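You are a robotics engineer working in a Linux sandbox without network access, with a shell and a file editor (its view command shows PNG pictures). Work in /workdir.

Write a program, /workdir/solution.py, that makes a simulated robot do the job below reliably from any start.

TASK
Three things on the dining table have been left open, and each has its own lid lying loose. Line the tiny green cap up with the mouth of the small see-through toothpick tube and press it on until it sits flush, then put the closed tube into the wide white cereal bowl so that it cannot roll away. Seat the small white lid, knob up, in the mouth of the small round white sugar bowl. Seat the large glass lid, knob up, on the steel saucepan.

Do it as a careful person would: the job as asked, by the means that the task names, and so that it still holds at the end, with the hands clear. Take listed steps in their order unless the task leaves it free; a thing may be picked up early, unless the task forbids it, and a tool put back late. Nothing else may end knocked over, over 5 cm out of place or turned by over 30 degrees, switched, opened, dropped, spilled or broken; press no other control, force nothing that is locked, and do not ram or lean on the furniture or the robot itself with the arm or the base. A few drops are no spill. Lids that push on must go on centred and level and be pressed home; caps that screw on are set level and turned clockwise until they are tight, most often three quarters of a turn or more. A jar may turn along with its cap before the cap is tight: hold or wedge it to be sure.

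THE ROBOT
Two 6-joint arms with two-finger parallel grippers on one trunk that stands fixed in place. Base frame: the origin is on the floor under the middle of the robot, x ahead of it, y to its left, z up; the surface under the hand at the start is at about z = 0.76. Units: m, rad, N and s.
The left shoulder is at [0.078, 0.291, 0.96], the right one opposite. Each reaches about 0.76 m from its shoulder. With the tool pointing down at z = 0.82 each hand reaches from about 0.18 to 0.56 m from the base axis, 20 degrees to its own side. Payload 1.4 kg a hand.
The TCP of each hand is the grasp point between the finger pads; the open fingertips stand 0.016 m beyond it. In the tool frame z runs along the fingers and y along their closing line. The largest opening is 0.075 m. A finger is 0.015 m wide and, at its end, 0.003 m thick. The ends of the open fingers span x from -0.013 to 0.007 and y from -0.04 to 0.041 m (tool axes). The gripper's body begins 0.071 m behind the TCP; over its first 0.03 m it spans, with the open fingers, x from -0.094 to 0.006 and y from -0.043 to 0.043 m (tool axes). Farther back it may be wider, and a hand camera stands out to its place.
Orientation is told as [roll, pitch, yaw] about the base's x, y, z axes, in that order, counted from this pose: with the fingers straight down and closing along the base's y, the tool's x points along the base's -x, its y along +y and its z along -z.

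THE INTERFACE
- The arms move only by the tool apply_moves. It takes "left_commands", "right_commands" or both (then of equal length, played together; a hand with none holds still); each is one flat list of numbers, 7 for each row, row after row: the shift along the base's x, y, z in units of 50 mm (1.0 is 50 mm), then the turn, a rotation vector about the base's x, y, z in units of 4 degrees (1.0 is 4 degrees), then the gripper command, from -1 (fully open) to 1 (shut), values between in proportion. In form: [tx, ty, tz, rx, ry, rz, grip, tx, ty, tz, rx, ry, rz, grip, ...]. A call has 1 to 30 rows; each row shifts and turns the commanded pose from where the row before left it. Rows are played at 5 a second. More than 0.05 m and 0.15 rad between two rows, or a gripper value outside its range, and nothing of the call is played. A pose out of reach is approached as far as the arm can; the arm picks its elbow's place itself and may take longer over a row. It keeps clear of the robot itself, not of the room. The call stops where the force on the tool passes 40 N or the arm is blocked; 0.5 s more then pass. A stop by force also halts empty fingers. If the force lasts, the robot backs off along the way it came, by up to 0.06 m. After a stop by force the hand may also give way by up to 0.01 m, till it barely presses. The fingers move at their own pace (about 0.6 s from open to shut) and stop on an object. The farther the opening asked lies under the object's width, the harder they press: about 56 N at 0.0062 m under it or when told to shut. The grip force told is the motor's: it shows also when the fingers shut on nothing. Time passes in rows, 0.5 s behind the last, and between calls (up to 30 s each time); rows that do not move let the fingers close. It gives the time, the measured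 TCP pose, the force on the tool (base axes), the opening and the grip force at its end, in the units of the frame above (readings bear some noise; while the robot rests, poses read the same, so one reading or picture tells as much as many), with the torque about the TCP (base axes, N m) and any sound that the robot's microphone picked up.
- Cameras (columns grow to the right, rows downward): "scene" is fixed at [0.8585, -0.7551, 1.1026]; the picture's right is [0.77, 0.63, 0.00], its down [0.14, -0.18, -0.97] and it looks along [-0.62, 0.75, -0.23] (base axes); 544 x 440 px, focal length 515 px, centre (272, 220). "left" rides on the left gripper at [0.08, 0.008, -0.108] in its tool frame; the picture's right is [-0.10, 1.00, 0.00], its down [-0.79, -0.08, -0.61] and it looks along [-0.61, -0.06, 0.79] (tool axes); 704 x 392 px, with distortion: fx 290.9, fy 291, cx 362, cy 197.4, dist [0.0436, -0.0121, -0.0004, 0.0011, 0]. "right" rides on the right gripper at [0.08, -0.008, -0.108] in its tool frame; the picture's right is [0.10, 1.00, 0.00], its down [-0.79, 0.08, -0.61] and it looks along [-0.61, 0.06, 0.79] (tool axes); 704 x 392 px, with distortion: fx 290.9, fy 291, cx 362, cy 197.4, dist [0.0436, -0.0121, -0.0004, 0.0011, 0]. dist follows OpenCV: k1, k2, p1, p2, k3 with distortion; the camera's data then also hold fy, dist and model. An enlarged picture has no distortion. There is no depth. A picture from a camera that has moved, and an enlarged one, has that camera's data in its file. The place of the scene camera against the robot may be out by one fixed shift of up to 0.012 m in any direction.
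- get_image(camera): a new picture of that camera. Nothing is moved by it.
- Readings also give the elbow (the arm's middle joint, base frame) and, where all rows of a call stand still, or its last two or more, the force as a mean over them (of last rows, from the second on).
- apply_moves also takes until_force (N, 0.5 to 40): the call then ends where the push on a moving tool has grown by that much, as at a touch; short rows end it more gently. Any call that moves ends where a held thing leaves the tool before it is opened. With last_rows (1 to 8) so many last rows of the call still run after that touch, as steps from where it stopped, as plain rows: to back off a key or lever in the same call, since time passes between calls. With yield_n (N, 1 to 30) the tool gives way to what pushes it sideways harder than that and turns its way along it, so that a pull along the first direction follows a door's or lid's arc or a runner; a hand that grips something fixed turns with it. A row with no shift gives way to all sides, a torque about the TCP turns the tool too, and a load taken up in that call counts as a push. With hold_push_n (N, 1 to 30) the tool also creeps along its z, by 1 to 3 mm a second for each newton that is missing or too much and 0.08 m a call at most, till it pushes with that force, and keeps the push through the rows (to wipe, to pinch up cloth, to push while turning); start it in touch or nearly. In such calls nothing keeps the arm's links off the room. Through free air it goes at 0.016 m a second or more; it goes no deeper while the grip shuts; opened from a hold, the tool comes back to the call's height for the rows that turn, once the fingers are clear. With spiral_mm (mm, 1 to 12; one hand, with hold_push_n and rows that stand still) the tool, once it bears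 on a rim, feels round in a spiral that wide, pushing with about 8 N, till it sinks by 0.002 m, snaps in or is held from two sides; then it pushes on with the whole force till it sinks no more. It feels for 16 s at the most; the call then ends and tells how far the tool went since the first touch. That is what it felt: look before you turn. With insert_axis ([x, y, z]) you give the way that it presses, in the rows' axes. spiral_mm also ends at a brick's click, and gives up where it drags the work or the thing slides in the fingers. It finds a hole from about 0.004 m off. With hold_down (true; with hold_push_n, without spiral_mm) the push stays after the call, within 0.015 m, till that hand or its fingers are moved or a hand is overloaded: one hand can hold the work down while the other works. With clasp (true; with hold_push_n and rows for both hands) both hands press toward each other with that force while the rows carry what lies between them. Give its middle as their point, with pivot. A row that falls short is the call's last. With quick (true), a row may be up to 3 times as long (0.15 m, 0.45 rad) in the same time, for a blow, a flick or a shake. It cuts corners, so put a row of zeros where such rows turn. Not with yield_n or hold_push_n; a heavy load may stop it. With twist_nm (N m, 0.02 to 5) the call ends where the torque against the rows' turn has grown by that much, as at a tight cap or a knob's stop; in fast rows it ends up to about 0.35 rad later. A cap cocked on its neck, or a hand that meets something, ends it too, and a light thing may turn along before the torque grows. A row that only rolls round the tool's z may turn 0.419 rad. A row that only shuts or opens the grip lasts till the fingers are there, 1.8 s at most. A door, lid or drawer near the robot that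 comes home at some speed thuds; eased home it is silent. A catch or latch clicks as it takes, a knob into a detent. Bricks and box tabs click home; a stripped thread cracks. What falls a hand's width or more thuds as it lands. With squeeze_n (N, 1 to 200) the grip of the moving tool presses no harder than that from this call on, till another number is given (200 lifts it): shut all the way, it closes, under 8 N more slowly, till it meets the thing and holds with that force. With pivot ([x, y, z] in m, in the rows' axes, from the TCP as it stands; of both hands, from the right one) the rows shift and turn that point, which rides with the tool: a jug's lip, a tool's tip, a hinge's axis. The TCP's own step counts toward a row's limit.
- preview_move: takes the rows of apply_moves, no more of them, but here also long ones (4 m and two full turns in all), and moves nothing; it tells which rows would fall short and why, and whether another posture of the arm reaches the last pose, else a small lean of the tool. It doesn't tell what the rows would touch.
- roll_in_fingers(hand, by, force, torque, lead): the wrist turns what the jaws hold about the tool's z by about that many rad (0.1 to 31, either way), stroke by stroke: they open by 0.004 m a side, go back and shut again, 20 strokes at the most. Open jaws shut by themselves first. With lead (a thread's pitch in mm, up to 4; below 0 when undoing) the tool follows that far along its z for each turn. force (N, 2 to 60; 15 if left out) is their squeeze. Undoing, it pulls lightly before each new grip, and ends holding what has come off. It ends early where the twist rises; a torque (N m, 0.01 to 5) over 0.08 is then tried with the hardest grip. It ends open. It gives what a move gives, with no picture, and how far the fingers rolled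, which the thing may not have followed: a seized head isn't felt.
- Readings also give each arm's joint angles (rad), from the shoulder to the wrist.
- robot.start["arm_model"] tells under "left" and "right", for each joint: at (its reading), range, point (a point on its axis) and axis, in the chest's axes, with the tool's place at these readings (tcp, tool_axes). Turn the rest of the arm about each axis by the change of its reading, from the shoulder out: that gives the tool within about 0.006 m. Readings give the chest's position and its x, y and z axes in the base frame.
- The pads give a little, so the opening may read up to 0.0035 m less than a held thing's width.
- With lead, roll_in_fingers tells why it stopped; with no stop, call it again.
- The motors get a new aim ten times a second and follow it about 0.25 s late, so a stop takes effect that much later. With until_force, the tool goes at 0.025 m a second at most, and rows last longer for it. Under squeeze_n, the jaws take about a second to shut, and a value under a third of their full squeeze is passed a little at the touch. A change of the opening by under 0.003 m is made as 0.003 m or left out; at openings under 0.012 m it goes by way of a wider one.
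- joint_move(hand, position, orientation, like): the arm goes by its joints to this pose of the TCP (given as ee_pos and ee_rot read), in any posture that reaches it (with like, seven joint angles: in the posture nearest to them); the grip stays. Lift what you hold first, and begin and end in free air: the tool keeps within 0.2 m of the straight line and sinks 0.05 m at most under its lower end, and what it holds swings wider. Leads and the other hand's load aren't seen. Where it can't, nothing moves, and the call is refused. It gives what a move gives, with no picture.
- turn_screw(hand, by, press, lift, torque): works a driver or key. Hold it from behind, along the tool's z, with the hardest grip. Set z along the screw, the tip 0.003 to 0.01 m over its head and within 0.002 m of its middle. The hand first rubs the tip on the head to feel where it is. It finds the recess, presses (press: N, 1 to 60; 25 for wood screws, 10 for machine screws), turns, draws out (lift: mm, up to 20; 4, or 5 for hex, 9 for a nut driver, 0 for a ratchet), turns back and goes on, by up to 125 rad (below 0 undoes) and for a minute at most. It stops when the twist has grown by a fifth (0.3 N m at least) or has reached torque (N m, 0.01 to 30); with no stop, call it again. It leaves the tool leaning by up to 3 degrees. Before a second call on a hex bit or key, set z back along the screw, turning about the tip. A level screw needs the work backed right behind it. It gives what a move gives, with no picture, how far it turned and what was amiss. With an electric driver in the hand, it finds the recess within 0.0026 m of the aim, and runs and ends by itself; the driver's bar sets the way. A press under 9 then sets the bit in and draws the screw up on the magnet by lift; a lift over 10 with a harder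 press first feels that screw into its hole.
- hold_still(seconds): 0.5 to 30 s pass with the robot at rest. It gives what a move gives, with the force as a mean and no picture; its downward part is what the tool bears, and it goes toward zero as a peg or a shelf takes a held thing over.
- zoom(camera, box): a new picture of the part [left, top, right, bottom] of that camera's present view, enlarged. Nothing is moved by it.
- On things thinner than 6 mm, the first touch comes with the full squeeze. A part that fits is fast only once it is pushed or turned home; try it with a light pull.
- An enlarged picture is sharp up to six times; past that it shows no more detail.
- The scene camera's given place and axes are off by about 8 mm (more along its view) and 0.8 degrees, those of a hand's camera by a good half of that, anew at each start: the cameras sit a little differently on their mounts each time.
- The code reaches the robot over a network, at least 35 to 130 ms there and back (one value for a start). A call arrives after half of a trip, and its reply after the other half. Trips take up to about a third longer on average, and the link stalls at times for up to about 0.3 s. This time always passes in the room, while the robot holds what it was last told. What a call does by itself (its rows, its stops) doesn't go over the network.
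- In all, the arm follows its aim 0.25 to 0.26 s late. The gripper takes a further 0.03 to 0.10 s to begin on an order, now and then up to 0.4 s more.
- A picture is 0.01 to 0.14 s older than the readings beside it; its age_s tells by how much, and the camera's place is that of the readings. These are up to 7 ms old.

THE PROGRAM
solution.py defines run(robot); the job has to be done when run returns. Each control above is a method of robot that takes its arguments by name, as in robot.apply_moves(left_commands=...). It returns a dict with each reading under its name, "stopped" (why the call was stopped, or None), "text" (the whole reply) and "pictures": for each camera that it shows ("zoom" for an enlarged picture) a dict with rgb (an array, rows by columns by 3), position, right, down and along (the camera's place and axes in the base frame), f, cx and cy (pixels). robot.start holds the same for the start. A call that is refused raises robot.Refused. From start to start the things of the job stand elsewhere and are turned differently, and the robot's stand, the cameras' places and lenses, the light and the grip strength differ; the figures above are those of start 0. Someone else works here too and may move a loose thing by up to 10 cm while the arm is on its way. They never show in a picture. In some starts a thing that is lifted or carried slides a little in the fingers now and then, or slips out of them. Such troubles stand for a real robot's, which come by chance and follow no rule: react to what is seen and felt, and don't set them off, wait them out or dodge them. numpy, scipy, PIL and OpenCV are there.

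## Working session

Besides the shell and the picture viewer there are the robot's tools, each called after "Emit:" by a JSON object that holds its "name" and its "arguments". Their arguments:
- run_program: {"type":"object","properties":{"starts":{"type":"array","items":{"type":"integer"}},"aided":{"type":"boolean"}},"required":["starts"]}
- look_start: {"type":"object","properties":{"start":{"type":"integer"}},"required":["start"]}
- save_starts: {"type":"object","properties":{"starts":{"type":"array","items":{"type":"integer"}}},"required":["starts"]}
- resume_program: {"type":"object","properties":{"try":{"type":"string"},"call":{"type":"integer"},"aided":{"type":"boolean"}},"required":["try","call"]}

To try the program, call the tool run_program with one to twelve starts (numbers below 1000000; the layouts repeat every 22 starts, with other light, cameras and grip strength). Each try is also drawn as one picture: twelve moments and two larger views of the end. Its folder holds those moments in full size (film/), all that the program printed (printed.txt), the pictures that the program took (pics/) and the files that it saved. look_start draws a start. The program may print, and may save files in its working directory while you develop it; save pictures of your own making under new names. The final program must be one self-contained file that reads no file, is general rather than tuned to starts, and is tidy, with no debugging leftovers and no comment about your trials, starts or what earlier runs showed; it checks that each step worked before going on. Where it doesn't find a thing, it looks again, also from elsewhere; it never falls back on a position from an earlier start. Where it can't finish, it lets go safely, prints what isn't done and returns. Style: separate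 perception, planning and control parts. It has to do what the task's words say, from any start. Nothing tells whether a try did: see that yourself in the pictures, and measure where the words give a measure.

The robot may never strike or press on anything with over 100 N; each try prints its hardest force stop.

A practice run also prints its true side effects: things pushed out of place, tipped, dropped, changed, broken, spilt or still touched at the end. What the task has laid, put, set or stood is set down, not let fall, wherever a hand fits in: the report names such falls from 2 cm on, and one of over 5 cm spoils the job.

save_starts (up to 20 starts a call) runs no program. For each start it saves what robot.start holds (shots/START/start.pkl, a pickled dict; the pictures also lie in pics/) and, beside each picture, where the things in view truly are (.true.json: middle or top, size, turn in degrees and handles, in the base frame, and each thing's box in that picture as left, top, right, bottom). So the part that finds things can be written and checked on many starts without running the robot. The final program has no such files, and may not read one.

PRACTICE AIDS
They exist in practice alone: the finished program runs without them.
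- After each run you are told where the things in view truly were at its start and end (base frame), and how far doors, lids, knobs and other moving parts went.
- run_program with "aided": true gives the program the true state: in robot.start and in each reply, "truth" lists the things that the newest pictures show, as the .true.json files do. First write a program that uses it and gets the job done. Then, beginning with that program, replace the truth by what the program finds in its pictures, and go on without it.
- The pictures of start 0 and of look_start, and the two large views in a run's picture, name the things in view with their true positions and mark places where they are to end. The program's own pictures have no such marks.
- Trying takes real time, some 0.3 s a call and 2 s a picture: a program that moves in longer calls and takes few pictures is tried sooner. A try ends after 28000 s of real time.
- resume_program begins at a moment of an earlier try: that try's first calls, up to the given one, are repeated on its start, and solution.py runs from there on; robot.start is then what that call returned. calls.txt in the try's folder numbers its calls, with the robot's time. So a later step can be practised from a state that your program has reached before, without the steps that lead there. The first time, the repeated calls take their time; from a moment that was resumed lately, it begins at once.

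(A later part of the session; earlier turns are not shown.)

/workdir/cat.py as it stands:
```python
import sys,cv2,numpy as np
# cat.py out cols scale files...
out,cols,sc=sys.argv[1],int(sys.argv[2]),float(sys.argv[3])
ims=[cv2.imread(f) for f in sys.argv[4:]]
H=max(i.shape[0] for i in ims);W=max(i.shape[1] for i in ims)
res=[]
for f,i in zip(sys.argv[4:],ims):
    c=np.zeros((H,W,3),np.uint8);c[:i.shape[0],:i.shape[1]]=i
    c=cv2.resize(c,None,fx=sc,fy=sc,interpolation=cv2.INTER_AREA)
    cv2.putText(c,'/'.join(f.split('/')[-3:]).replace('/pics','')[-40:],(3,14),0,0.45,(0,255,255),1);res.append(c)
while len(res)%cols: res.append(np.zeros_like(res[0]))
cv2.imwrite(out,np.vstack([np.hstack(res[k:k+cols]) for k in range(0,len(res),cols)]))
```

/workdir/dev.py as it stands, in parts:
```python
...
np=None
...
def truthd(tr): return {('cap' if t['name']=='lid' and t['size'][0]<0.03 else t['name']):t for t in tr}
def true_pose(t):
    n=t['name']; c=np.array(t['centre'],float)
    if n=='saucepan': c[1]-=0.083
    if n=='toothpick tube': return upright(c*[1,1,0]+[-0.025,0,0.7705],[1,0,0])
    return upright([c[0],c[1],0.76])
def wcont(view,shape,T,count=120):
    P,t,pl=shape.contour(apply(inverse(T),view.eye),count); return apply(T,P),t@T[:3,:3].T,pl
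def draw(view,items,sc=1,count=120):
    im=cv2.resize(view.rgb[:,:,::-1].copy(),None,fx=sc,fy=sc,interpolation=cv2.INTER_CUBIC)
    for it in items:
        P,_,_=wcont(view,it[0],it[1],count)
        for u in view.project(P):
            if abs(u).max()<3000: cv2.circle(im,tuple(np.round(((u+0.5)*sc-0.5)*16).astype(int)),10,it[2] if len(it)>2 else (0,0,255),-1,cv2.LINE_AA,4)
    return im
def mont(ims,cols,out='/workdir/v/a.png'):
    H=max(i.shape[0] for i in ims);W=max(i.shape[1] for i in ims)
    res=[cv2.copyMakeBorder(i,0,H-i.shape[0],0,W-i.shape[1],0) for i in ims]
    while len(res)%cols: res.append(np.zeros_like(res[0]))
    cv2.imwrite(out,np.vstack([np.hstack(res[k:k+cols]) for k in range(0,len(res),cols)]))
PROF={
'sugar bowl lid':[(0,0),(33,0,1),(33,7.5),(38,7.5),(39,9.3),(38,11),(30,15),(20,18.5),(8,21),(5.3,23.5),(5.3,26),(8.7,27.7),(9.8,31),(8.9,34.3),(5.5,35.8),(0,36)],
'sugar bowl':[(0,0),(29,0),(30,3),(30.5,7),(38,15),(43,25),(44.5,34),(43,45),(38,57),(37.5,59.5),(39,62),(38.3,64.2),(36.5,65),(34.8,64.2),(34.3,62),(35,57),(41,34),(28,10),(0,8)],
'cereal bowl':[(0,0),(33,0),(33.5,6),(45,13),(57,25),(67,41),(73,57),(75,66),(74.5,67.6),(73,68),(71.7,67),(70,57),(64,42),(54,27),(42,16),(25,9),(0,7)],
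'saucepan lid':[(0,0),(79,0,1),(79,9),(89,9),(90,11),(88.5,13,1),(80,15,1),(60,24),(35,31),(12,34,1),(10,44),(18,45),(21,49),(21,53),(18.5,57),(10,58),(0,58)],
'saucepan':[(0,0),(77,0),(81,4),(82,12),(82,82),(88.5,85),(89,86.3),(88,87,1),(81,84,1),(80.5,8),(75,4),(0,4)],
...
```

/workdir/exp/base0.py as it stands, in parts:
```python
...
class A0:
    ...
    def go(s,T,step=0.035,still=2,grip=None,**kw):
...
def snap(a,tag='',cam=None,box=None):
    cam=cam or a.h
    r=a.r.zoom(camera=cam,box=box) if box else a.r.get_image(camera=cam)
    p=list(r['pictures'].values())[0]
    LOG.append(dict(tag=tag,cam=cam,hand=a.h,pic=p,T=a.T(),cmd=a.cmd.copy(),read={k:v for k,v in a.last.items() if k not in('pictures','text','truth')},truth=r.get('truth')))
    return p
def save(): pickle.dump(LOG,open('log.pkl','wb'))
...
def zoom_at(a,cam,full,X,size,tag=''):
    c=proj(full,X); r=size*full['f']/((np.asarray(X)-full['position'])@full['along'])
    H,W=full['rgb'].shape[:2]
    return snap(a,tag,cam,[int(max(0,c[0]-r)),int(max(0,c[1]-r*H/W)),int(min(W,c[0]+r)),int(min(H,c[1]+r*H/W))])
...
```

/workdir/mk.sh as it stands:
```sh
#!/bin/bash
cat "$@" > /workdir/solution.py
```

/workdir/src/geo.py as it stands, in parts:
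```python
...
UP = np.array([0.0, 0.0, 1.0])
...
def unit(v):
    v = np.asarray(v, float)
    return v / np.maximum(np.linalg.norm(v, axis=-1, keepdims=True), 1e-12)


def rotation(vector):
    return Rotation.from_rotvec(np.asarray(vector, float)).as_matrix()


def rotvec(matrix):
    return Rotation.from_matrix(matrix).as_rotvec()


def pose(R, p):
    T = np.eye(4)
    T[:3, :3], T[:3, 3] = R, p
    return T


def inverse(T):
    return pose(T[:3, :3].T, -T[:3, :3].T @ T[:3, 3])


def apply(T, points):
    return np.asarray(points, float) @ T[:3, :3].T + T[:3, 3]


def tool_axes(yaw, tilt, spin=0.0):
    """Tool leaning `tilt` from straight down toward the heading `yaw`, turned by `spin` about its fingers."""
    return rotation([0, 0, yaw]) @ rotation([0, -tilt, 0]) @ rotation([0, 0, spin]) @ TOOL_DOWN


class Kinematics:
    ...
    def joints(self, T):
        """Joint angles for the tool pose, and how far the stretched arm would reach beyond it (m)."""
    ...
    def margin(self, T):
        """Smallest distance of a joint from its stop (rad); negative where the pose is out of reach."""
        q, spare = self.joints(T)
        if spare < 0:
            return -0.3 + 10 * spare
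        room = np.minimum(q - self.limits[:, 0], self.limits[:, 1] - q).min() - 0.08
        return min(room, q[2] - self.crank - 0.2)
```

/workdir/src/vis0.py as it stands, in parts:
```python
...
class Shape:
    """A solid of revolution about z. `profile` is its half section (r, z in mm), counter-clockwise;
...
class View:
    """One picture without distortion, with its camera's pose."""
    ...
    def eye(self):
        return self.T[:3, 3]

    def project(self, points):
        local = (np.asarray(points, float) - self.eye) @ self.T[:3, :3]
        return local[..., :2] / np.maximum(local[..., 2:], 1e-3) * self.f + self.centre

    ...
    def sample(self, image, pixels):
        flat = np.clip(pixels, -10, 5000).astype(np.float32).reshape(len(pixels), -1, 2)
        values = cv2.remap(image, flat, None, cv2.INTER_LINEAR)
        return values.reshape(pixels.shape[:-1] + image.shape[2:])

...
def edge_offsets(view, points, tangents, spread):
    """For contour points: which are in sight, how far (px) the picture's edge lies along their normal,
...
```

View /workdir/v/a.png

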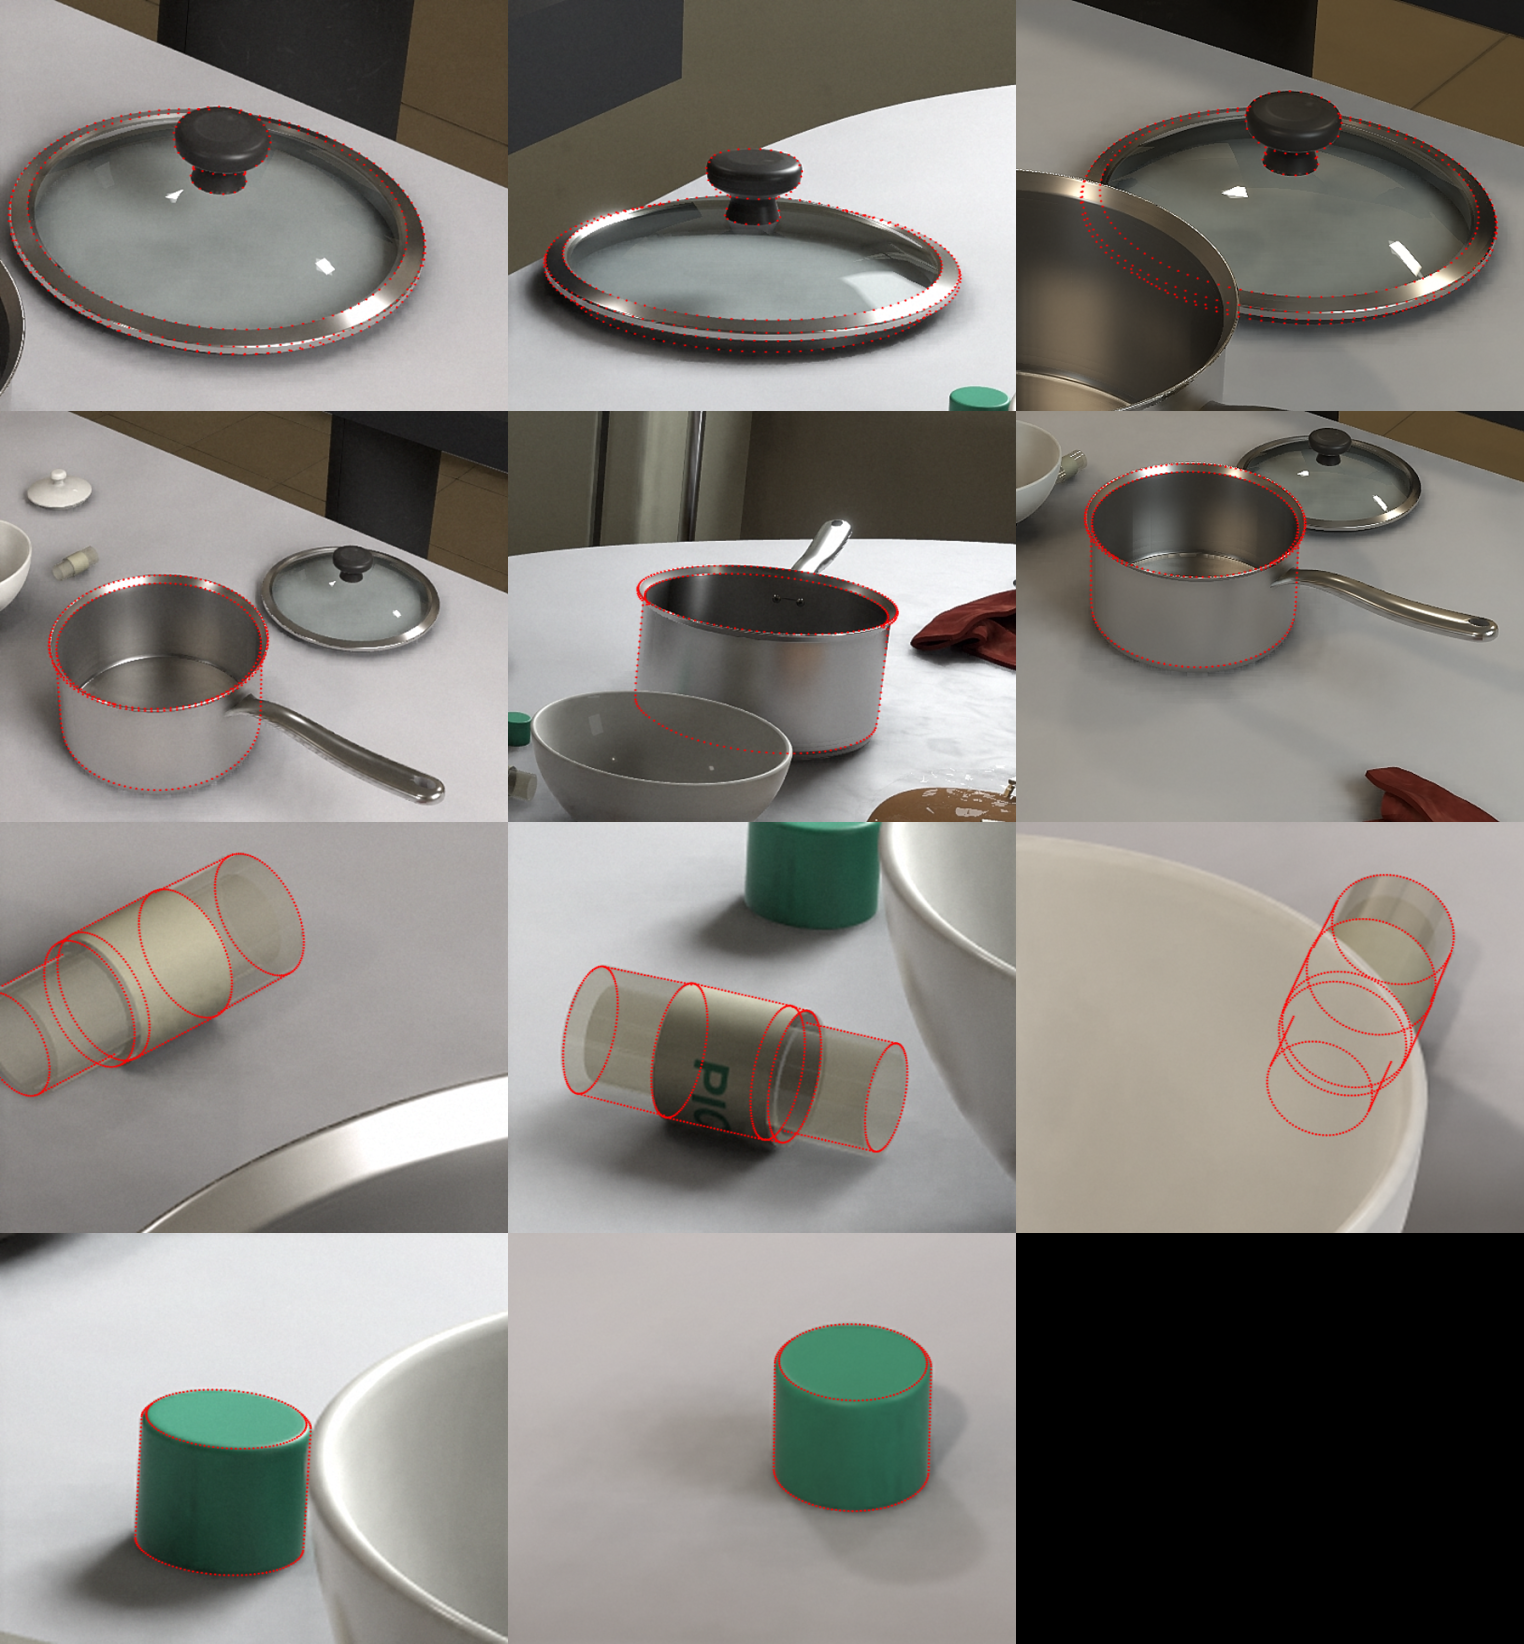

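```bash
cd /workdir; cat >> dev.py <<'E'
PROF.update({
'sugar bowl lid':[(0,0),(33,0,1),(33.2,7.1),(38.6,7.1),(39,8.7),(38.1,10.1),(29.9,14.1),(19.9,17.9),(7.9,20.6),(5.2,23.3),(5.3,26.1),(8.9,27.8),(9.8,30.9),(8.6,34.2),(5.4,35.9),(0,36.1)],
'sugar bowl':[(0,0),(28.7,0),(29.9,2.9),(31,6.5),(37.8,15),(43,24.8),(44.5,33.6),(42.4,44.3),(38.1,56.5),(37.7,59),(39,61.5),(38.6,63.8),(37.1,65),(35.5,64.6),(34.5,62.4),(34.8,57.2),(40.9,34.2),(27.9,10.1),(0,8.1)],
'cereal bowl':[(0,0),(33.5,0),(33.8,6.2),(45.2,13.5),(57.5,25),(67.5,40.8),(73,56.8),(74.4,66.2),(73.7,68.1),(72.6,68.2),(71.5,67),(69.6,57),(63.7,42),(53.7,27.2),(41.8,16.2),(25,8),(0,7.3)],
'saucepan lid':[(0,0),(79.3,0,1),(79.5,8.7),(89.7,8.7),(90,10.3),(89.5,12,1),(81.8,14.7,1),(61,23.1),(35.4,30),(11.9,32.8,1),(9.3,43.5),(16.7,45.4),(20,49.4),(20.5,53.4),(18.6,57.3),(10,58.1),(0,58)],
'saucepan':[(0,0),(79,0),(84.2,3.7),(84.6,12.4),(84.4,84.3),(88.8,88.1),(89,89.5),(88.7,90.2,1),(83.4,85.3,1),(82.5,8.2),(76,4),(0,4)],
'cap':[(0,0),(11.1,0,1),(11.1,17.2),(10.5,17.8,1),(0,17.8)],
'toothpick tube':[(0,0),(10.3,0,1),(10.4,15.2),(10.65,15.3,1),(10.65,32,1),(10.4,32.1),(10.4,34.7,1),(8.5,34.7),(8.5,50,1),(0,50)]})
SH={n:Shape(p,n=='toothpick tube') for n,p in PROF.items()}
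def camfit(v,items,spreads,sp_=0.02,sr=0.1):
    T0=v.T.copy()
    for sp in spreads:
        Js,es,ss=[],[],[]
        for sh,T in items:
            P,t,_=wcont(v,sh,T,100 if sh.radius>0.02 else 30)
            if ((P-v.eye)@v.T[:3,2]).min()<0.03: continue
            k,e,s,g=edge_offsets(v,P,t,sp)
            Js.append(-np.hstack([g,np.cross(P[k]-v.eye,g)]));es.append(e);ss.append(s)
        J,e,s=np.vstack(Js),np.concatenate(es),np.concatenate(ss)
        x=np.zeros(6); pr=np.array([1/sp_]*3+[1/sr]*3)**2*5
        x0=np.r_[T0[:3,3]-v.eye,rotvec(T0[:3,:3]@v.T[:3,:3].T)]
        for _ in range(3):
            w=s/(1+((e-J@x)/(0.5*sp))**2)/max(1,sp/2)**2
            A=(J.T*w)@J+np.diag(pr)
            x=np.linalg.solve(A,(J.T*w)@e+pr*x0)
        v.T=pose(rotation(x[3:])@v.T[:3,:3],v.eye+x[:3])
    return np.mean(s*np.exp(-0.5*(e/1.0)**2)),np.sqrt(np.diag(np.linalg.inv(A))*5)
def orient_maps(v,blur):
    g=cv2.GaussianBlur(v.lab[...,0],(0,0),1.0); gx,gy=cv2.Sobel(g,-1,1,0),cv2.Sobel(g,-1,0,1)
    m=np.hypot(gx,gy)+1e-6; s=m**2/(m**2+10**2)*v.free
    return cv2.GaussianBlur(np.dstack([s*(gx*gx-gy*gy)/m**2,s*2*gx*gy/m**2]).astype(np.float32),(0,0),blur)
def caminit(v,items,rng=7):
    M=orient_maps(v,2.5)
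    Ps,ts=zip(*[wcont(v,sh,T,60 if sh.radius>0.02 else 20)[:2] for sh,T in items]); P=np.vstack(Ps);t=np.vstack(ts)
    k=((P-v.eye)@v.T[:3,2]>0.05); P,t=P[k],t[k]
    px=v.project(P); tt=unit(v.project(P+1e-4*t)-px); a=np.arctan2(tt[:,1],tt[:,0])+np.pi/2
    g=np.radians(np.arange(-rng,rng+.1,0.8)); W=np.stack(np.meshgrid(g,g,g[::2]),-1).reshape(-1,3)
    Rs=Rotation.from_rotvec(W).as_matrix(); loc=(P-v.eye)@v.T[:3,:3]
    L=np.einsum('nj,kji->kni',loc,Rs); pp=L[...,:2]/np.maximum(L[...,2:],1e-3)*v.f+v.centre
    S=v.sample(M,pp); sc=(S[...,0]*np.cos(2*a)+S[...,1]*np.sin(2*a)).sum(1)
    v.T=pose(v.T[:3,:3]@Rs[sc.argmax()],v.eye)
E
cat > t3.py <<'E'
exec(open('dev.py').read())
out={};ims=[]
for s in (1,2,6,9):
    log=pickle.load(open(f'runs/004_start{s}/log.pkl','rb'))
    tr={}
    for r in log: tr.update(truthd(r['truth']))
    items=[(SH[n],true_pose(tr[n])) for n in SH if n!='toothpick tube']
    for h in ('left','right'):
        rs=[r for r in log if r['cam']==h]; vs=[View(r['pic']) for r in rs]
        mx=np.sort([v.lab[...,0] for v in vs],axis=0)[-2]; m=cv2.dilate((mx<40).astype(np.uint8),np.ones((7,7)))
        print(s,h)
        for r,v in zip(rs,vs):
            v.free=v.free*(1-m); T0=v.T.copy(); caminit(v,items); q,sd=camfit(v,items,[8,6,5,4,3,3,2,2,1.5,1.5])
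            w=rotvec(v.T[:3,:3]@T0[:3,:3].T); D=v.T@inverse(T0); tcp=apply(D,r['T'][:3,3])-r['T'][:3,3]
            print(f'  q{q:.2f} dcam',np.round((v.eye-T0[:3,3])*1000,1),'rot',np.round(np.degrees(w),1),'tool',np.round(np.degrees(r['T'][:3,:3].T@w),1),'dtcp',np.round(tcp*1000,1),'sd',np.round(sd[:3].max()*1000,1))
            out.setdefault((s,h),[]).append((r['read'],r['T'],T0,v.T.copy(),q,sd))
            if s==9 and h=='left': ims.append(draw(v,items,1))
pickle.dump(out,open('camerr.pkl','wb'))
mont([ims[i] for i in (1,2,4,6)],2)
E
python3 t3.py | head -78
```

```text
1 left
  q0.65 dcam [ 8.1 -4.9 -4.4] rot [1.5 1.2 3. ] tool [-1.5  1.2 -3. ] dtcp [ 6.   2.  -6.2] sd 2.2
  q0.70 dcam [ 5.3 -7.8 -2.4] rot [1.3 1.4 2.8] tool [-1.2  1.6 -2.7] dtcp [ 3.8 -1.4 -5. ] sd 1.4
  q0.69 dcam [ 4.2 -6.1 -2.1] rot [0.9 1.8 3.1] tool [-0.9  2.  -3. ] dtcp [ 4.1  0.3 -5.8] sd 1.1
  q0.69 dcam [ 4.3 -5.5 -3.2] rot [1.  1.7 3. ] tool [-0.9  2.  -2.9] dtcp [ 4.1  0.8 -6.8] sd 0.8
  q0.68 dcam [ 1.5 -8.8 -4.9] rot [0.1 1.9 2.9] tool [-0.6  1.8 -2.9] dtcp [ 2.1 -3.3 -8.5] sd 0.6
  q0.67 dcam [ 4.8 -9.1 -3.9] rot [-0.9  2.1  2.9] tool [-0.3  2.  -3.1] dtcp [ 3.9 -4.  -7.9] sd 0.9
  q0.67 dcam [ 2.2 -9.9 -2.4] rot [-0.   2.1  2.8] tool [ 0.3  1.8 -3. ] dtcp [ 1.9 -5.6 -5.5] sd 1.1
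  q0.68 dcam [ 0.6 -7.7 -1.4] rot [0.  2.1 3.3] tool [ 0.4  1.7 -3.5] dtcp [ 1.4 -3.2 -4.3] sd 1.4
  q0.74 dcam [ 5.4 -7.7 -4.7] rot [2.  1.  3.1] tool [-2.1  1.3 -2.9] dtcp [ 4.7  0.6 -6.8] sd 1.4
  q0.73 dcam [ 8.9 -5.  -5.4] rot [1.9 1.2 3.2] tool [-2.4  1.2 -2.8] dtcp [ 7.2  3.5 -7.5] sd 1.3
  q0.67 dcam [ 1.5 -6.1 -4.6] rot [0.9 1.9 2.7] tool [-1.2  2.2 -2.5] dtcp [ 2.6 -0.3 -9.2] sd 1.1
  q0.69 dcam [ 0.2 -9.3 -5.9] rot [0.1 1.7 2.7] tool [-1.1  1.6 -2.6] dtcp [ 1.2 -3.6 -9.3] sd 1.8
1 right
  q0.48 dcam [ 16.7 -18.7   4.3] rot [3.9 3.7 0.7] tool [-3.9  3.7 -0.7] dtcp [  9.5 -10.3   0.1] sd 5.7
  q0.65 dcam [ 3.8 -5.6  3.2] rot [-1.2  2.2  0.4] tool [ 0.8  2.4 -0.4] dtcp [-0.4 -7.3 -0.6] sd 1.7
  q0.71 dcam [ 7.1 -8.   1.2] rot [-1.6  2.4  0.5] tool [ 0.4  2.8 -0.6] dtcp [ 3.1 -9.7 -3.9] sd 1.0
  q0.68 dcam [ 6.9 -8.9  0.3] rot [-1.5  2.4  0.5] tool [ 0.2  2.8 -0.6] dtcp [  2.7 -10.4  -4.9] sd 0.8
  q0.66 dcam [ 6.  -8.7 -2.1] rot [-1.3  2.3  1. ] tool [-0.2  2.6 -1. ] dtcp [ 2.4 -8.5 -7.6] sd 0.9
  q0.66 dcam [ 2.7 -5.6 -2.3] rot [-1.   2.3  0.9] tool [ 0.1  2.5 -1.1] dtcp [-0.1 -4.8 -7.6] sd 1.3
  q0.70 dcam [ 4.4 -6.3 -3.6] rot [0.1 1.9 0.8] tool [-1.2  1.6 -0.6] dtcp [ 0.7 -5.  -6.4] sd 1.7
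  q0.67 dcam [ 6.1 -5.7  2.5] rot [-0.4  2.4  0.5] tool [-1.2  2.1 -0.1] dtcp [ 2.  -5.7 -1.1] sd 1.8
  q0.71 dcam [ 6.7 -6.2  3.1] rot [-2.2  2.2  0.4] tool [ 1.7  2.6 -0.6] dtcp [ 2.6 -9.4 -1. ] sd 1.9
  q0.70 dcam [ 6.1 -6.6 -0.7] rot [-2.6  2.1  0.2] tool [ 2.5  2.1 -0.6] dtcp [  2.6 -10.6  -4.6] sd 1.2
  q0.67 dcam [ 6.7 -9.2 -2.4] rot [-2.6  2.1  0.8] tool [ 0.6  3.1 -1.3] dtcp [  3.5 -10.4  -9.1] sd 0.6
  q0.66 dcam [ 6.2 -4.6  1. ] rot [-2.4  2.4  0.9] tool [ 0.7  3.1 -1.5] dtcp [ 3.4 -4.8 -6. ] sd 2.0
2 left
  q0.74 dcam [1.7 0.  6.5] rot [0.9 2.2 0.7] tool [-0.9  2.2 -0.7] dtcp [-2.4  2.8  3.4] sd 1.2
  q0.70 dcam [-1.6  1.5  4.2] rot [0.6 2.  0.6] tool [-0.3  2.1 -0.5] dtcp [-5.1  3.4  0.9] sd 1.0
  q0.73 dcam [-2.   5.5  2. ] rot [0.8 2.1 0.8] tool [-0.1  2.3 -0.8] dtcp [-4.4  8.  -2.1] sd 0.9
  q0.75 dcam [-1.8  6.8  0.7] rot [0.6 2.  0.7] tool [ 0.1  2.1 -0.7] dtcp [-4.3  8.7 -3. ] sd 0.7
  q0.76 dcam [-2.8  2.6  0.7] rot [0.8 2.6 0.6] tool [ 0.1  2.7 -0.7] dtcp [-5.2  4.6 -4.8] sd 0.8
  q0.79 dcam [-1.7  1.6  1.5] rot [-0.   3.2  0.5] tool [ 0.3  3.2 -0.7] dtcp [-4.8  2.5 -5.1] sd 1.1
  q0.73 dcam [-3.6  2.   1.9] rot [0.1 2.2 0.6] tool [ 0.8  2.  -0.8] dtcp [-6.4  3.  -1.6] sd 0.8
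  q0.73 dcam [-3.6  3.   2.2] rot [0.3 2.1 0.9] tool [ 0.9  1.8 -1.2] dtcp [-5.6  4.6 -0.9] sd 1.0
  q0.68 dcam [-0.6  5.3  3.7] rot [1.  1.8 0.7] tool [-0.7  2.  -0.6] dtcp [-3.6  8.   0.6] sd 1.3
  q0.74 dcam [1.5 4.7 3.5] rot [1.2 2.3 0.8] tool [-1.3  2.3 -0.5] dtcp [-2.2  8.  -0.5] sd 0.7
  q0.80 dcam [-1.2  6.2  0.5] rot [1.8 2.5 0.2] tool [-0.4  3.1 -0. ] dtcp [-3.5  8.5 -6.1] sd 0.8
  q0.77 dcam [3.9 3.2 7.3] rot [1.  3.7 0.4] tool [ 0.1  3.8 -0.5] dtcp [ 1.1  4.8 -1. ] sd 3.3
2 right
  q0.76 dcam [-4.6  0.1  4.7] rot [1.6 1.3 0.9] tool [-1.6  1.3 -0.9] dtcp [-7.1  4.4  3.3] sd 4.5
  q0.70 dcam [ 1.2 -1.9  9. ] rot [-1.9  2.5  0.8] tool [ 1.4  2.8 -0.8] dtcp [-3.7 -4.3  4.5] sd 0.9
  q0.70 dcam [-0.2 -3.   5.4] rot [-2.6  2.2  0.6] tool [ 1.2  3.1 -1. ] dtcp [-4.1 -6.  -0.4] sd 1.3
  q0.67 dcam [ 0.8 -5.4  4.8] rot [-2.5  2.5  0.8] tool [ 1.   3.3 -1.1] dtcp [-3.8 -7.9 -1.3] sd 0.8
  q0.70 dcam [-1.8 -3.8  2.4] rot [-2.5  2.6  0.8] tool [ 0.7  3.4 -1.3] dtcp [-5.6 -5.3 -4.7] sd 0.8
  q0.67 dcam [-7.1  0.6  4. ] rot [-2.   2.3  0.8] tool [ 0.9  2.6 -1.4] dtcp [-9.9  0.1 -1.8] sd 1.6
  q0.73 dcam [ 0.4 -2.9  5.9] rot [-1.1  2.7  1.1] tool [-0.6  2.9 -1. ] dtcp [-4.8 -3.1  0.8] sd 1.1
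  q0.77 dcam [-2.5 -5.9  3.9] rot [-1.   2.   0.6] tool [-0.7  2.2 -0.5] dtcp [-6.4 -6.6  0. ] sd 1.5
  q0.71 dcam [ 1.7 -0.6  4.9] rot [-2.9  1.9  0.8] tool [ 2.4  2.4 -1. ] dtcp [-2.  -4.5  1. ] sd 0.8
  q0.69 dcam [ 0.9 -2.6  1.5] rot [-3.1  1.9  0.8] tool [ 3.   1.9 -1.3] dtcp [-2.3 -6.5 -2.1] sd 0.6
  q0.70 dcam [-1.5 -7.8 -1.2] rot [-3.5  1.9  0.9] tool [ 1.4  3.4 -1.8] dtcp [-4.4 -9.8 -8.5] sd 0.7
  q0.69 dcam [-1.3 -1.   2. ] rot [-3.1  2.4  1. ] tool [ 1.2  3.3 -2. ] dtcp [-4.2 -1.7 -5.5] sd 1.8
6 left
  q0.74 dcam [  2.7  -1.8 -11. ] rot [ 0.4 -1.7  1.1] tool [-0.4 -1.7 -1.1] dtcp [ 5.9  0.6 -8.6] sd 0.8
  q0.71 dcam [  2.2  -2.8 -10.7] rot [ 0.2 -1.5  1.3] tool [-0.6 -1.5 -1.3] dtcp [ 5.4 -0.3 -8.4] sd 0.7
  q0.70 dcam [ 2.1 -6.  -9.5] rot [ 0.1 -1.3  1.6] tool [-1.1 -1.2 -1.4] dtcp [ 5.4 -3.1 -7.4] sd 1.0
  q0.70 dcam [ 2.9 -4.4 -9.6] rot [-0.  -1.2  1.5] tool [-0.9 -1.1 -1.3] dtcp [ 6.  -2.  -7.5] sd 0.6
  q0.69 dcam [ 2.  -8.4 -8.5] rot [-0.2 -1.3  1.3] tool [-0.9 -1.2 -1.1] dtcp [ 4.6 -6.1 -6. ] sd 1.4
  q0.85 dcam [ 3.  -6.3 -6.7] rot [-0.2 -1.   1.6] tool [-0.8 -1.  -1.4] dtcp [ 4.7 -3.1 -4.6] sd 2.4
  q0.69 dcam [ 1.6 -6.2 -8.1] rot [ 0.5 -0.9  1.3] tool [-1.2 -0.5 -1. ] dtcp [ 4.2 -3.5 -7.2] sd 0.6
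  q0.72 dcam [ 0.7 -4.3 -7.9] rot [ 0.5 -0.9  1.5] tool [-1.3 -0.4 -1.2] dtcp [ 4.  -1.5 -7.3] sd 1.0
  q0.69 dcam [  3.2  -3.3 -10.4] rot [-0.1 -1.5  1.2] tool [-0.2 -1.5 -1.2] dtcp [ 6.3 -1.7 -8.1] sd 0.9
  q0.70 dcam [ 3.9 -2.4 -9.8] rot [-0.2 -1.5  1.3] tool [-0.  -1.5 -1.3] dtcp [ 6.5 -0.5 -7.2] sd 0.6
  q0.61 dcam [ 3.  -1.9 -8.6] rot [-1.4 -1.2  0.5] tool [ 0.3 -1.7 -0.7] dtcp [ 4.7 -2.3 -4.8] sd 1.0
  q0.76 dcam [ -1.3  -8.1 -10.7] rot [-0.7 -1.8  1.3] tool [-0.7 -1.9 -1.1] dtcp [ 1.2 -6.  -6.4] sd 4.5
6 right
  q0.68 dcam [-4.9  7.3 -8.8] rot [ 3.3 -4.   1.5] tool [-3.3 -4.  -1.5] dtcp [ 2.1 15.6 -2.4] sd 1.5
  q0.63 dcam [ -0.4   3.1 -10. ] rot [ 2.2 -4.5  1.7] tool [-1.6 -4.8 -1.6] dtcp [ 6.4  9.6 -1.9] sd 1.0
  q0.65 dcam [ 1.1  5.2 -8.7] rot [ 2.  -4.6  1.3] tool [-0.3 -5.  -1.2] dtcp [ 6.4 10.2  0.7] sd 1.3
  q0.65 dcam [ 0.3  6.2 -8.1] rot [ 1.9 -4.9  1.2] tool [-0.1 -5.2 -1.3] dtcp [ 5.7 10.9  1.9] sd 0.8
  q0.69 dcam [ 3.7  6.9 -4.3] rot [ 1.  -4.8  1.7] tool [ 0.2 -4.8 -2. ] dtcp [ 6.6 11.1  5.8] sd 1.1
  q0.67 dcam [-3.3  2.3  6.8] rot [-1.2 -4.7  1.1] tool [ 1.2 -4.4 -1.9] dtcp [ 0.3  3.6 16.1] sd 4.1
  q0.66 dcam [ 0.4  2.9 -7. ] rot [ 0.4 -5.6  1.7] tool [ 1.9 -5.  -2.3] dtcp [6.2 6.2 2.3] sd 1.3
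  q0.54 dcam [11.5 -5.2 -6.2] rot [ 2.1 -4.1  1.8] tool [ 0.5 -4.5 -2. ] dtcp [14.8  0.2  2. ] sd 1.4
  q0.66 dcam [ -1.4   5.1 -10.7] rot [ 3.2 -4.   1.5] tool [-2.6 -4.5 -1.3] dtcp [ 4.7 13.  -2.8] sd 0.9
  q0.64 dcam [-1.   4.8 -9.6] rot [ 3.  -3.8  1.5] tool [-3.2 -3.8 -0.9] dtcp [ 4.7 12.1 -2.3] sd 0.8
  q0.63 dcam [ 3.4 10.6 -2.1] rot [ 2.2 -3.9  1.7] tool [-0.8 -4.5 -1.5] dtcp [ 4.8 15.7  7.6] sd 0.9
  q0.66 dcam [-4.   4.3 -8. ] rot [ 2.  -5.7  1.9] tool [-1.  -6.  -1.6] dtcp [-2.   9.4  5.6] sd 3.5Exception ignored on flushing sys.stdout:
BrokenPipeError: [Errno 32] Broken pipe
```

View /workdir/v/a.png

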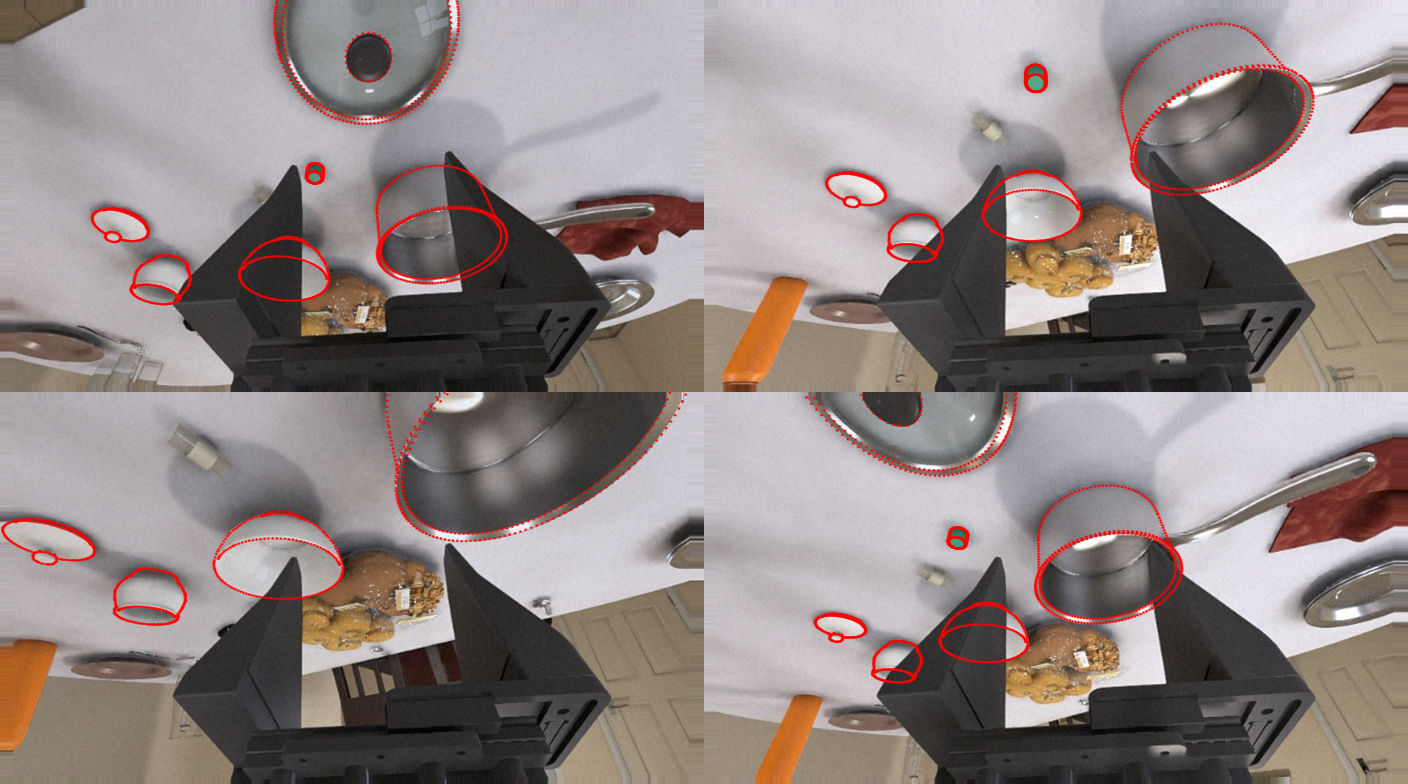

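```bash
cd /workdir; cat > t4.py <<'E'
exec(open('dev.py').read())
from scipy.optimize import least_squares
out=pickle.load(open('camerr.pkl','rb'))
def axes_at(model,chest,q):
    P=np.array(model['point'])+chest; A=np.array(model['axis']); G=np.eye(4); res=[]
    for i in (0,1,3,4,5,6):
        a=unit(G[:3,:3]@A[i]); p=apply(G,P[i]); res.append((p,a))
        R=rotation(a*(q[i]-model['at'][i])); G=pose(R,p-R@p)@G
    return res,G@pose(np.array(model['tool_axes']).T,np.array(model['tcp'])+chest)
for mode in ('j','jg','jgb'):
  print(mode)
  for (s,h),rows in out.items():
    d=pickle.load(open(f'shots/{s}/start.pkl','rb')); m=d['arm_model'][h]; ch=np.array(d['chest position'])
    Js,ys,ws=[],[],[]; prev=None
    for read,T,T0,T1,q,sd in rows:
        qq=np.array(read[h+'_joint angles']); ax,Tf=axes_at(m,ch,qq); e=T0[:3,3]
        cols=[np.r_[np.cross(a,e-p),a] for p,a in ax]
        base=list(cols)
        cols+=[np.r_[T0[:3,i],0,0,0] for i in range(3)]+[np.r_[0,0,0,T0[:3,i]] for i in range(3)]
        pr=[0.05]*6+[0.004]*3+[0.008]*3
        if 'g' in mode:
            for j in range(1,6):
                p,a=ax[j]; com=apply(T,[-0.03,0,-0.12]); cols.append(base[j]*(np.cross(com-p,-UP)@a)); pr.append(0.1)
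        if 'b' in mode:
            dq=np.zeros(6) if prev is None else np.sign((qq-prev)[[0,1,3,4,5,6]])
            for j in range(6): cols.append(base[j]*dq[j]); pr.append(0.002)
        prev=qq
        Js.append(np.array(cols).T); ys.append(np.r_[T1[:3,3]-e,rotvec(T1[:3,:3]@T0[:3,:3].T)]); ws.append(1/np.hypot(sd,[0.001]*3+[0.003]*3))
    J=np.vstack(Js);y=np.concatenate(ys);w0=np.concatenate(ws); w=w0
    for _ in range(5):
        x=np.linalg.solve((J.T*w**2)@J+np.diag(1/np.array(pr)**2),(J.T*w**2)@y); r=(y-J@x); w=w0/np.sqrt(1+(r*w0/2)**2)
    r=r.reshape(-1,6)
    print(s,h,'joint',np.round(np.degrees(x[:6]),1),'mount',np.round(x[6:9]*1000,1),np.round(np.degrees(x[9:12]),1),np.round(x[12:17],3) if 'g' in mode else '',np.round(np.degrees(x[17:]),2),'res mm %.1f deg %.2f'%(np.median(np.linalg.norm(r[:,:3],axis=1))*1000,np.degrees(np.median(np.linalg.norm(r[:,3:],axis=1)))))
    if mode=='j' and s==1: print('   fk',(Tf[:3,3]-T[:3,3])*1000)
E
python3 t4.py
```

```text
j
1 left joint [-0.1  1.3 -0.7  1.8  0.4  2.8] mount [-0.3  4.   6.9] [-0.5  0.3  0.1]  [] res mm 1.9 deg 0.27
   fk [-0.0449 -0.3901 -0.4456]
1 right joint [-0.8  2.2 -2.   3.1 -0.5 -1.5] mount [-2.   2.9  1.2] [-0.5 -0.3 -0.2]  [] res mm 2.3 deg 0.45
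   fk [ 0.0579 -0.212   0.0739]
2 left joint [-0.7  0.6 -0.6  2.1 -0.5  0. ] mount [-0.5  1.1 -0.2] [0.2 0.1 0.1]  [] res mm 2.1 deg 0.34
2 right joint [-0.6  1.9 -1.8  3.5  0.4 -1.5] mount [ 4.   3.3 -1.8] [-0.4 -0.2 -0.3]  [] res mm 2.9 deg 0.35
6 left joint [ 0.2 -0.6  1.8 -2.2  1.1  1.4] mount [ 0.1 -0.8  5.1] [-0.1 -0.1 -0.2]  [] res mm 1.6 deg 0.18
6 right joint [ 0.5 -1.3  0.8 -4.4  0.3 -1. ] mount [ 4.1 -7.4 -0.4] [-0.1  0.3  0.1]  [] res mm 2.8 deg 0.48
9 left joint [ 0.6  0.2 -0.  -0.9  1.  -2.3] mount [-7.4 -1.  -5.9] [-0.6  0.   0.3]  [] res mm 1.9 deg 0.22
9 right joint [-0.5  0.4 -0.4  1.4 -0.5  2.4] mount [-3.3  1.8 -2.8] [ 0.3 -0.   0.2]  [] res mm 1.6 deg 0.32
jg
1 left joint [-0.1  0.7 -0.6  1.7  0.4  2.8] mount [-0.2  4.5  7.2] [-0.5  0.3  0.1] [0.024 0.006 0.002 0.015 0.   ] [] res mm 2.0 deg 0.24
1 right joint [-0.8  2.6 -2.4  3.1 -0.5 -1.5] mount [-2.   2.6  1.2] [-0.5 -0.4 -0.3] [-0.014  0.018  0.023  0.025 -0.001] [] res mm 2.2 deg 0.45
2 left joint [-0.6  0.2 -1.8  2.2 -0.5  0.1] mount [0.  0.7 0.9] [0.3 0.2 0.2] [0.011 0.077 0.077 0.013 0.   ] [] res mm 2.0 deg 0.30
2 right joint [-0.5  1.2 -2.2  3.5  0.3 -1.4] mount [ 3.6  3.1 -1.4] [-0.4 -0.3 -0.4] [ 0.026  0.021  0.069  0.029 -0.001] [] res mm 3.1 deg 0.31
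6 left joint [ 0.3 -1.4  1.6 -2.4  1.2  1.4] mount [0.2 0.3 5.1] [-0.1 -0.2 -0.2] [ 0.026  0.041 -0.082 -0.004  0.   ] [] res mm 1.3 deg 0.18
6 right joint [ 0.5 -1.7  1.  -4.4  0.1 -1. ] mount [ 4.  -7.5 -0.1] [-0.1  0.2 -0. ] [ 0.016 -0.014  0.079 -0.009 -0.   ] [] res mm 2.8 deg 0.42
9 left joint [ 0.6  0.   0.  -0.9  1.  -2.3] mount [-7.3 -1.  -5.8] [-0.7  0.   0.3] [ 0.006 -0.002  0.011 -0.004 -0.001] [] res mm 1.9 deg 0.22
9 right joint [-0.5 -0.3 -1.1  1.6 -0.5  2.5] mount [-3.9  1.4 -1.7] [ 0.3 -0.   0.2] [ 0.025  0.038  0.115  0.005 -0.001] [] res mm 1.6 deg 0.21
jgb
1 left joint [-0.2  0.7 -0.4  1.8  0.5  2.7] mount [-0.7  3.9  7.2] [-0.5  0.3  0.1] [ 0.025 -0.023  0.009  0.009  0.001] [-0.15 -0.05  0.01 -0.06  0.01  0.01] res mm 1.6 deg 0.19
1 right joint [-0.8  2.5 -2.1  3.4 -0.5 -1.5] mount [-1.7  1.6  1.3] [-0.5 -0.4 -0.3] [-0.007 -0.027  0.025  0.02  -0.   ] [-0.17 -0.08  0.02 -0.03  0.02  0.06] res mm 2.5 deg 0.31
2 left joint [-0.6  0.2 -1.4  2.4 -0.6  0.1] mount [0.1 0.3 1.1] [0.1 0.2 0.2] [0.017 0.037 0.094 0.012 0.   ] [-0.12 -0.06  0.03 -0.02 -0.09 -0.  ] res mm 1.7 deg 0.26
2 right joint [-0.5  1.4 -2.4  3.8  0.3 -1.5] mount [ 4.   1.7 -1.8] [-0.3 -0.2 -0.4] [ 0.028 -0.006  0.069  0.026 -0.001] [-0.15 -0.04  0.   -0.06  0.04  0.05] res mm 2.7 deg 0.21
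6 left joint [ 0.3 -1.3  1.6 -2.4  1.2  1.4] mount [0.2 0.  4.9] [-0.1 -0.1 -0.2] [ 0.026  0.032 -0.071 -0.005  0.001] [-0.12 -0.02 -0.02  0.04 -0.04 -0.04] res mm 1.2 deg 0.11
6 right joint [ 0.5 -1.4  0.6 -4.3  0.1 -1. ] mount [ 3.7 -8.2 -0.2] [-0.   0.2 -0. ] [ 0.005 -0.003  0.101 -0.012  0.   ] [-0.09  0.09 -0.   -0.04 -0.01  0.03] res mm 2.8 deg 0.37
9 left joint [ 0.6  0.2 -0.2 -0.8  1.  -2.3] mount [-7.2 -1.2 -5.6] [-0.8  0.   0.3] [-0.     0.007  0.022 -0.005 -0.001] [-0.09  0.03  0.01 -0.02 -0.08 -0.02] res mm 1.9 deg 0.18
9 right joint [-0.5 -0.1 -1.2  1.7 -0.5  2.5] mount [-3.7  0.6 -1.8] [ 0.3 -0.   0.2] [ 0.023  0.024  0.116  0.001 -0.   ] [-0.15 -0.02 -0.01 -0.03  0.01  0.01] res mm 1.6 deg 0.18
```

```bash
cd /workdir
cat > exp/e2.py <<'E'
def fk(model,chest,q):
    P=np.array(model['point'])+chest; A=np.array(model['axis']); G=np.eye(4)
    for k,i in enumerate((0,1,3,4,5,6)):
        a=unit(G[:3,:3]@A[i]); p=apply(G,P[i]); R=rotation(a*(q[k]-model['at'][i])); G=pose(R,p-R@p)@G
    return G@pose(np.array(model['tool_axes']).T,np.array(model['tcp'])+chest)
def run(robot):
    L,R=A0(robot,'left'),A0(robot,'right'); rad=np.radians
    m=robot.start['arm_model']['left']; ch=np.array(robot.start['chest position'])
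    T=pose(tool_axes(rad(-20),rad(25)),[0.5,0.12,0.93]); L.go(T)
    q0=L.k.joints(T)[0]; rec=[]
    seq=list(range(0,30,2))+list(range(30,-30,-2))+list(range(-30,1,2))
    t=time.time()
    for k in seq:
        q=q0+k*0.001*np.array([1,1,-1,1,1,1])
        L.go(fk(m,ch,q),still=0); rec.append((q,L.k.joints(L.T())[0],L.last['left_ft_force'],L.last['clock']))
    for k in range(4):
        L.last=robot.hold_still(seconds=1.0); rec.append((q,L.k.joints(L.T())[0],L.last['left_ft_force'],L.last['clock']))
    print('time per call',(time.time()-t)/len(seq))
    for a in (-30,24,-20,17,-14,12,-10,8,-6,4,-2,0):
        q=q0+a*0.001*np.array([1,1,-1,1,1,1]); L.go(fk(m,ch,q),still=0); rec.append((q,L.k.joints(L.T())[0],L.last['left_ft_force'],L.last['clock']))
    pickle.dump(rec,open('fric.pkl','wb'))
    R.go(pose(tool_axes(rad(60),rad(35)),[0.36,-0.16,0.99]))
    for yaw,g in ((-30,-1),(-30,1),(60,-1),(10,0.3)):
        T=pose(tool_axes(rad(-30),rad(10),rad(yaw+30)),[0.38,0.04,0.95]); print(L.k.margin(T))
        L.go(T,grip=g,still=4); f=snap(R,'side'); snap(R,'sidez',box=[230,40,490,260]); snap(L,'own'); snap(L,'ownz',box=[260,120,480,240])
        zoom_at(L,'scene',robot.start['pictures']['scene'],[0.38,0.04,1.02],0.16,'scene')
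        print(L.last['left_opening'],L.last['left_finger_force'])
    save()
E
./mk.sh src/geo.py exp/base0.py exp/e2.py
```

```text
(no output)
```

Emit:
{"name": "run_program", "arguments": {"starts": [2]}}

```text
start 2: the program ran to its end; ended at 80 s after 103 calls; force stops 0; side effects: none; picture: runs/005_start2/film.png
truly, at the start (base frame, m): sugar bowl lid middle [0.391, -0.123, 0.778], turned 54.0 degrees; sugar bowl middle [0.625, -0.208, 0.792], turned 174.0 degrees; toothpick tube middle [0.475, 0.049, 0.77], turned 90.0 degrees; cereal bowl middle [0.58, 0.04, 0.794], turned 90.0 degrees; saucepan lid middle [0.297, 0.252, 0.789], turned -171.0 degrees; saucepan middle [0.58, 0.363, 0.809], turned 90.0 degrees; lid middle [0.45, 0.14, 0.769], turned 90.0 degrees; lid middle [0.55, -0.705, 0.997], turned 90.0 degrees; orange flask middle [0.55, -0.705, 0.884], turned 90.0 degrees
truly, at the end (base frame, m): sugar bowl lid middle [0.391, -0.123, 0.778], turned 54.0 degrees; sugar bowl middle [0.625, -0.208, 0.792], turned 174.0 degrees; toothpick tube middle [0.475, 0.049, 0.77], turned 90.0 degrees; cereal bowl middle [0.58, 0.04, 0.794], turned 90.0 degrees; saucepan lid middle [0.297, 0.252, 0.789], turned -171.0 degrees; saucepan middle [0.58, 0.363, 0.809], turned 90.0 degrees; lid middle [0.45, 0.14, 0.769], turned 90.0 degrees
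time per call 1.0918254930464948
0.2513622743069271
0.075 0.2
0.2513622743069271
0.0 39.5
0.35396880842259254
0.075 0.1
0.2926813842239418
0.0262 0.2
```

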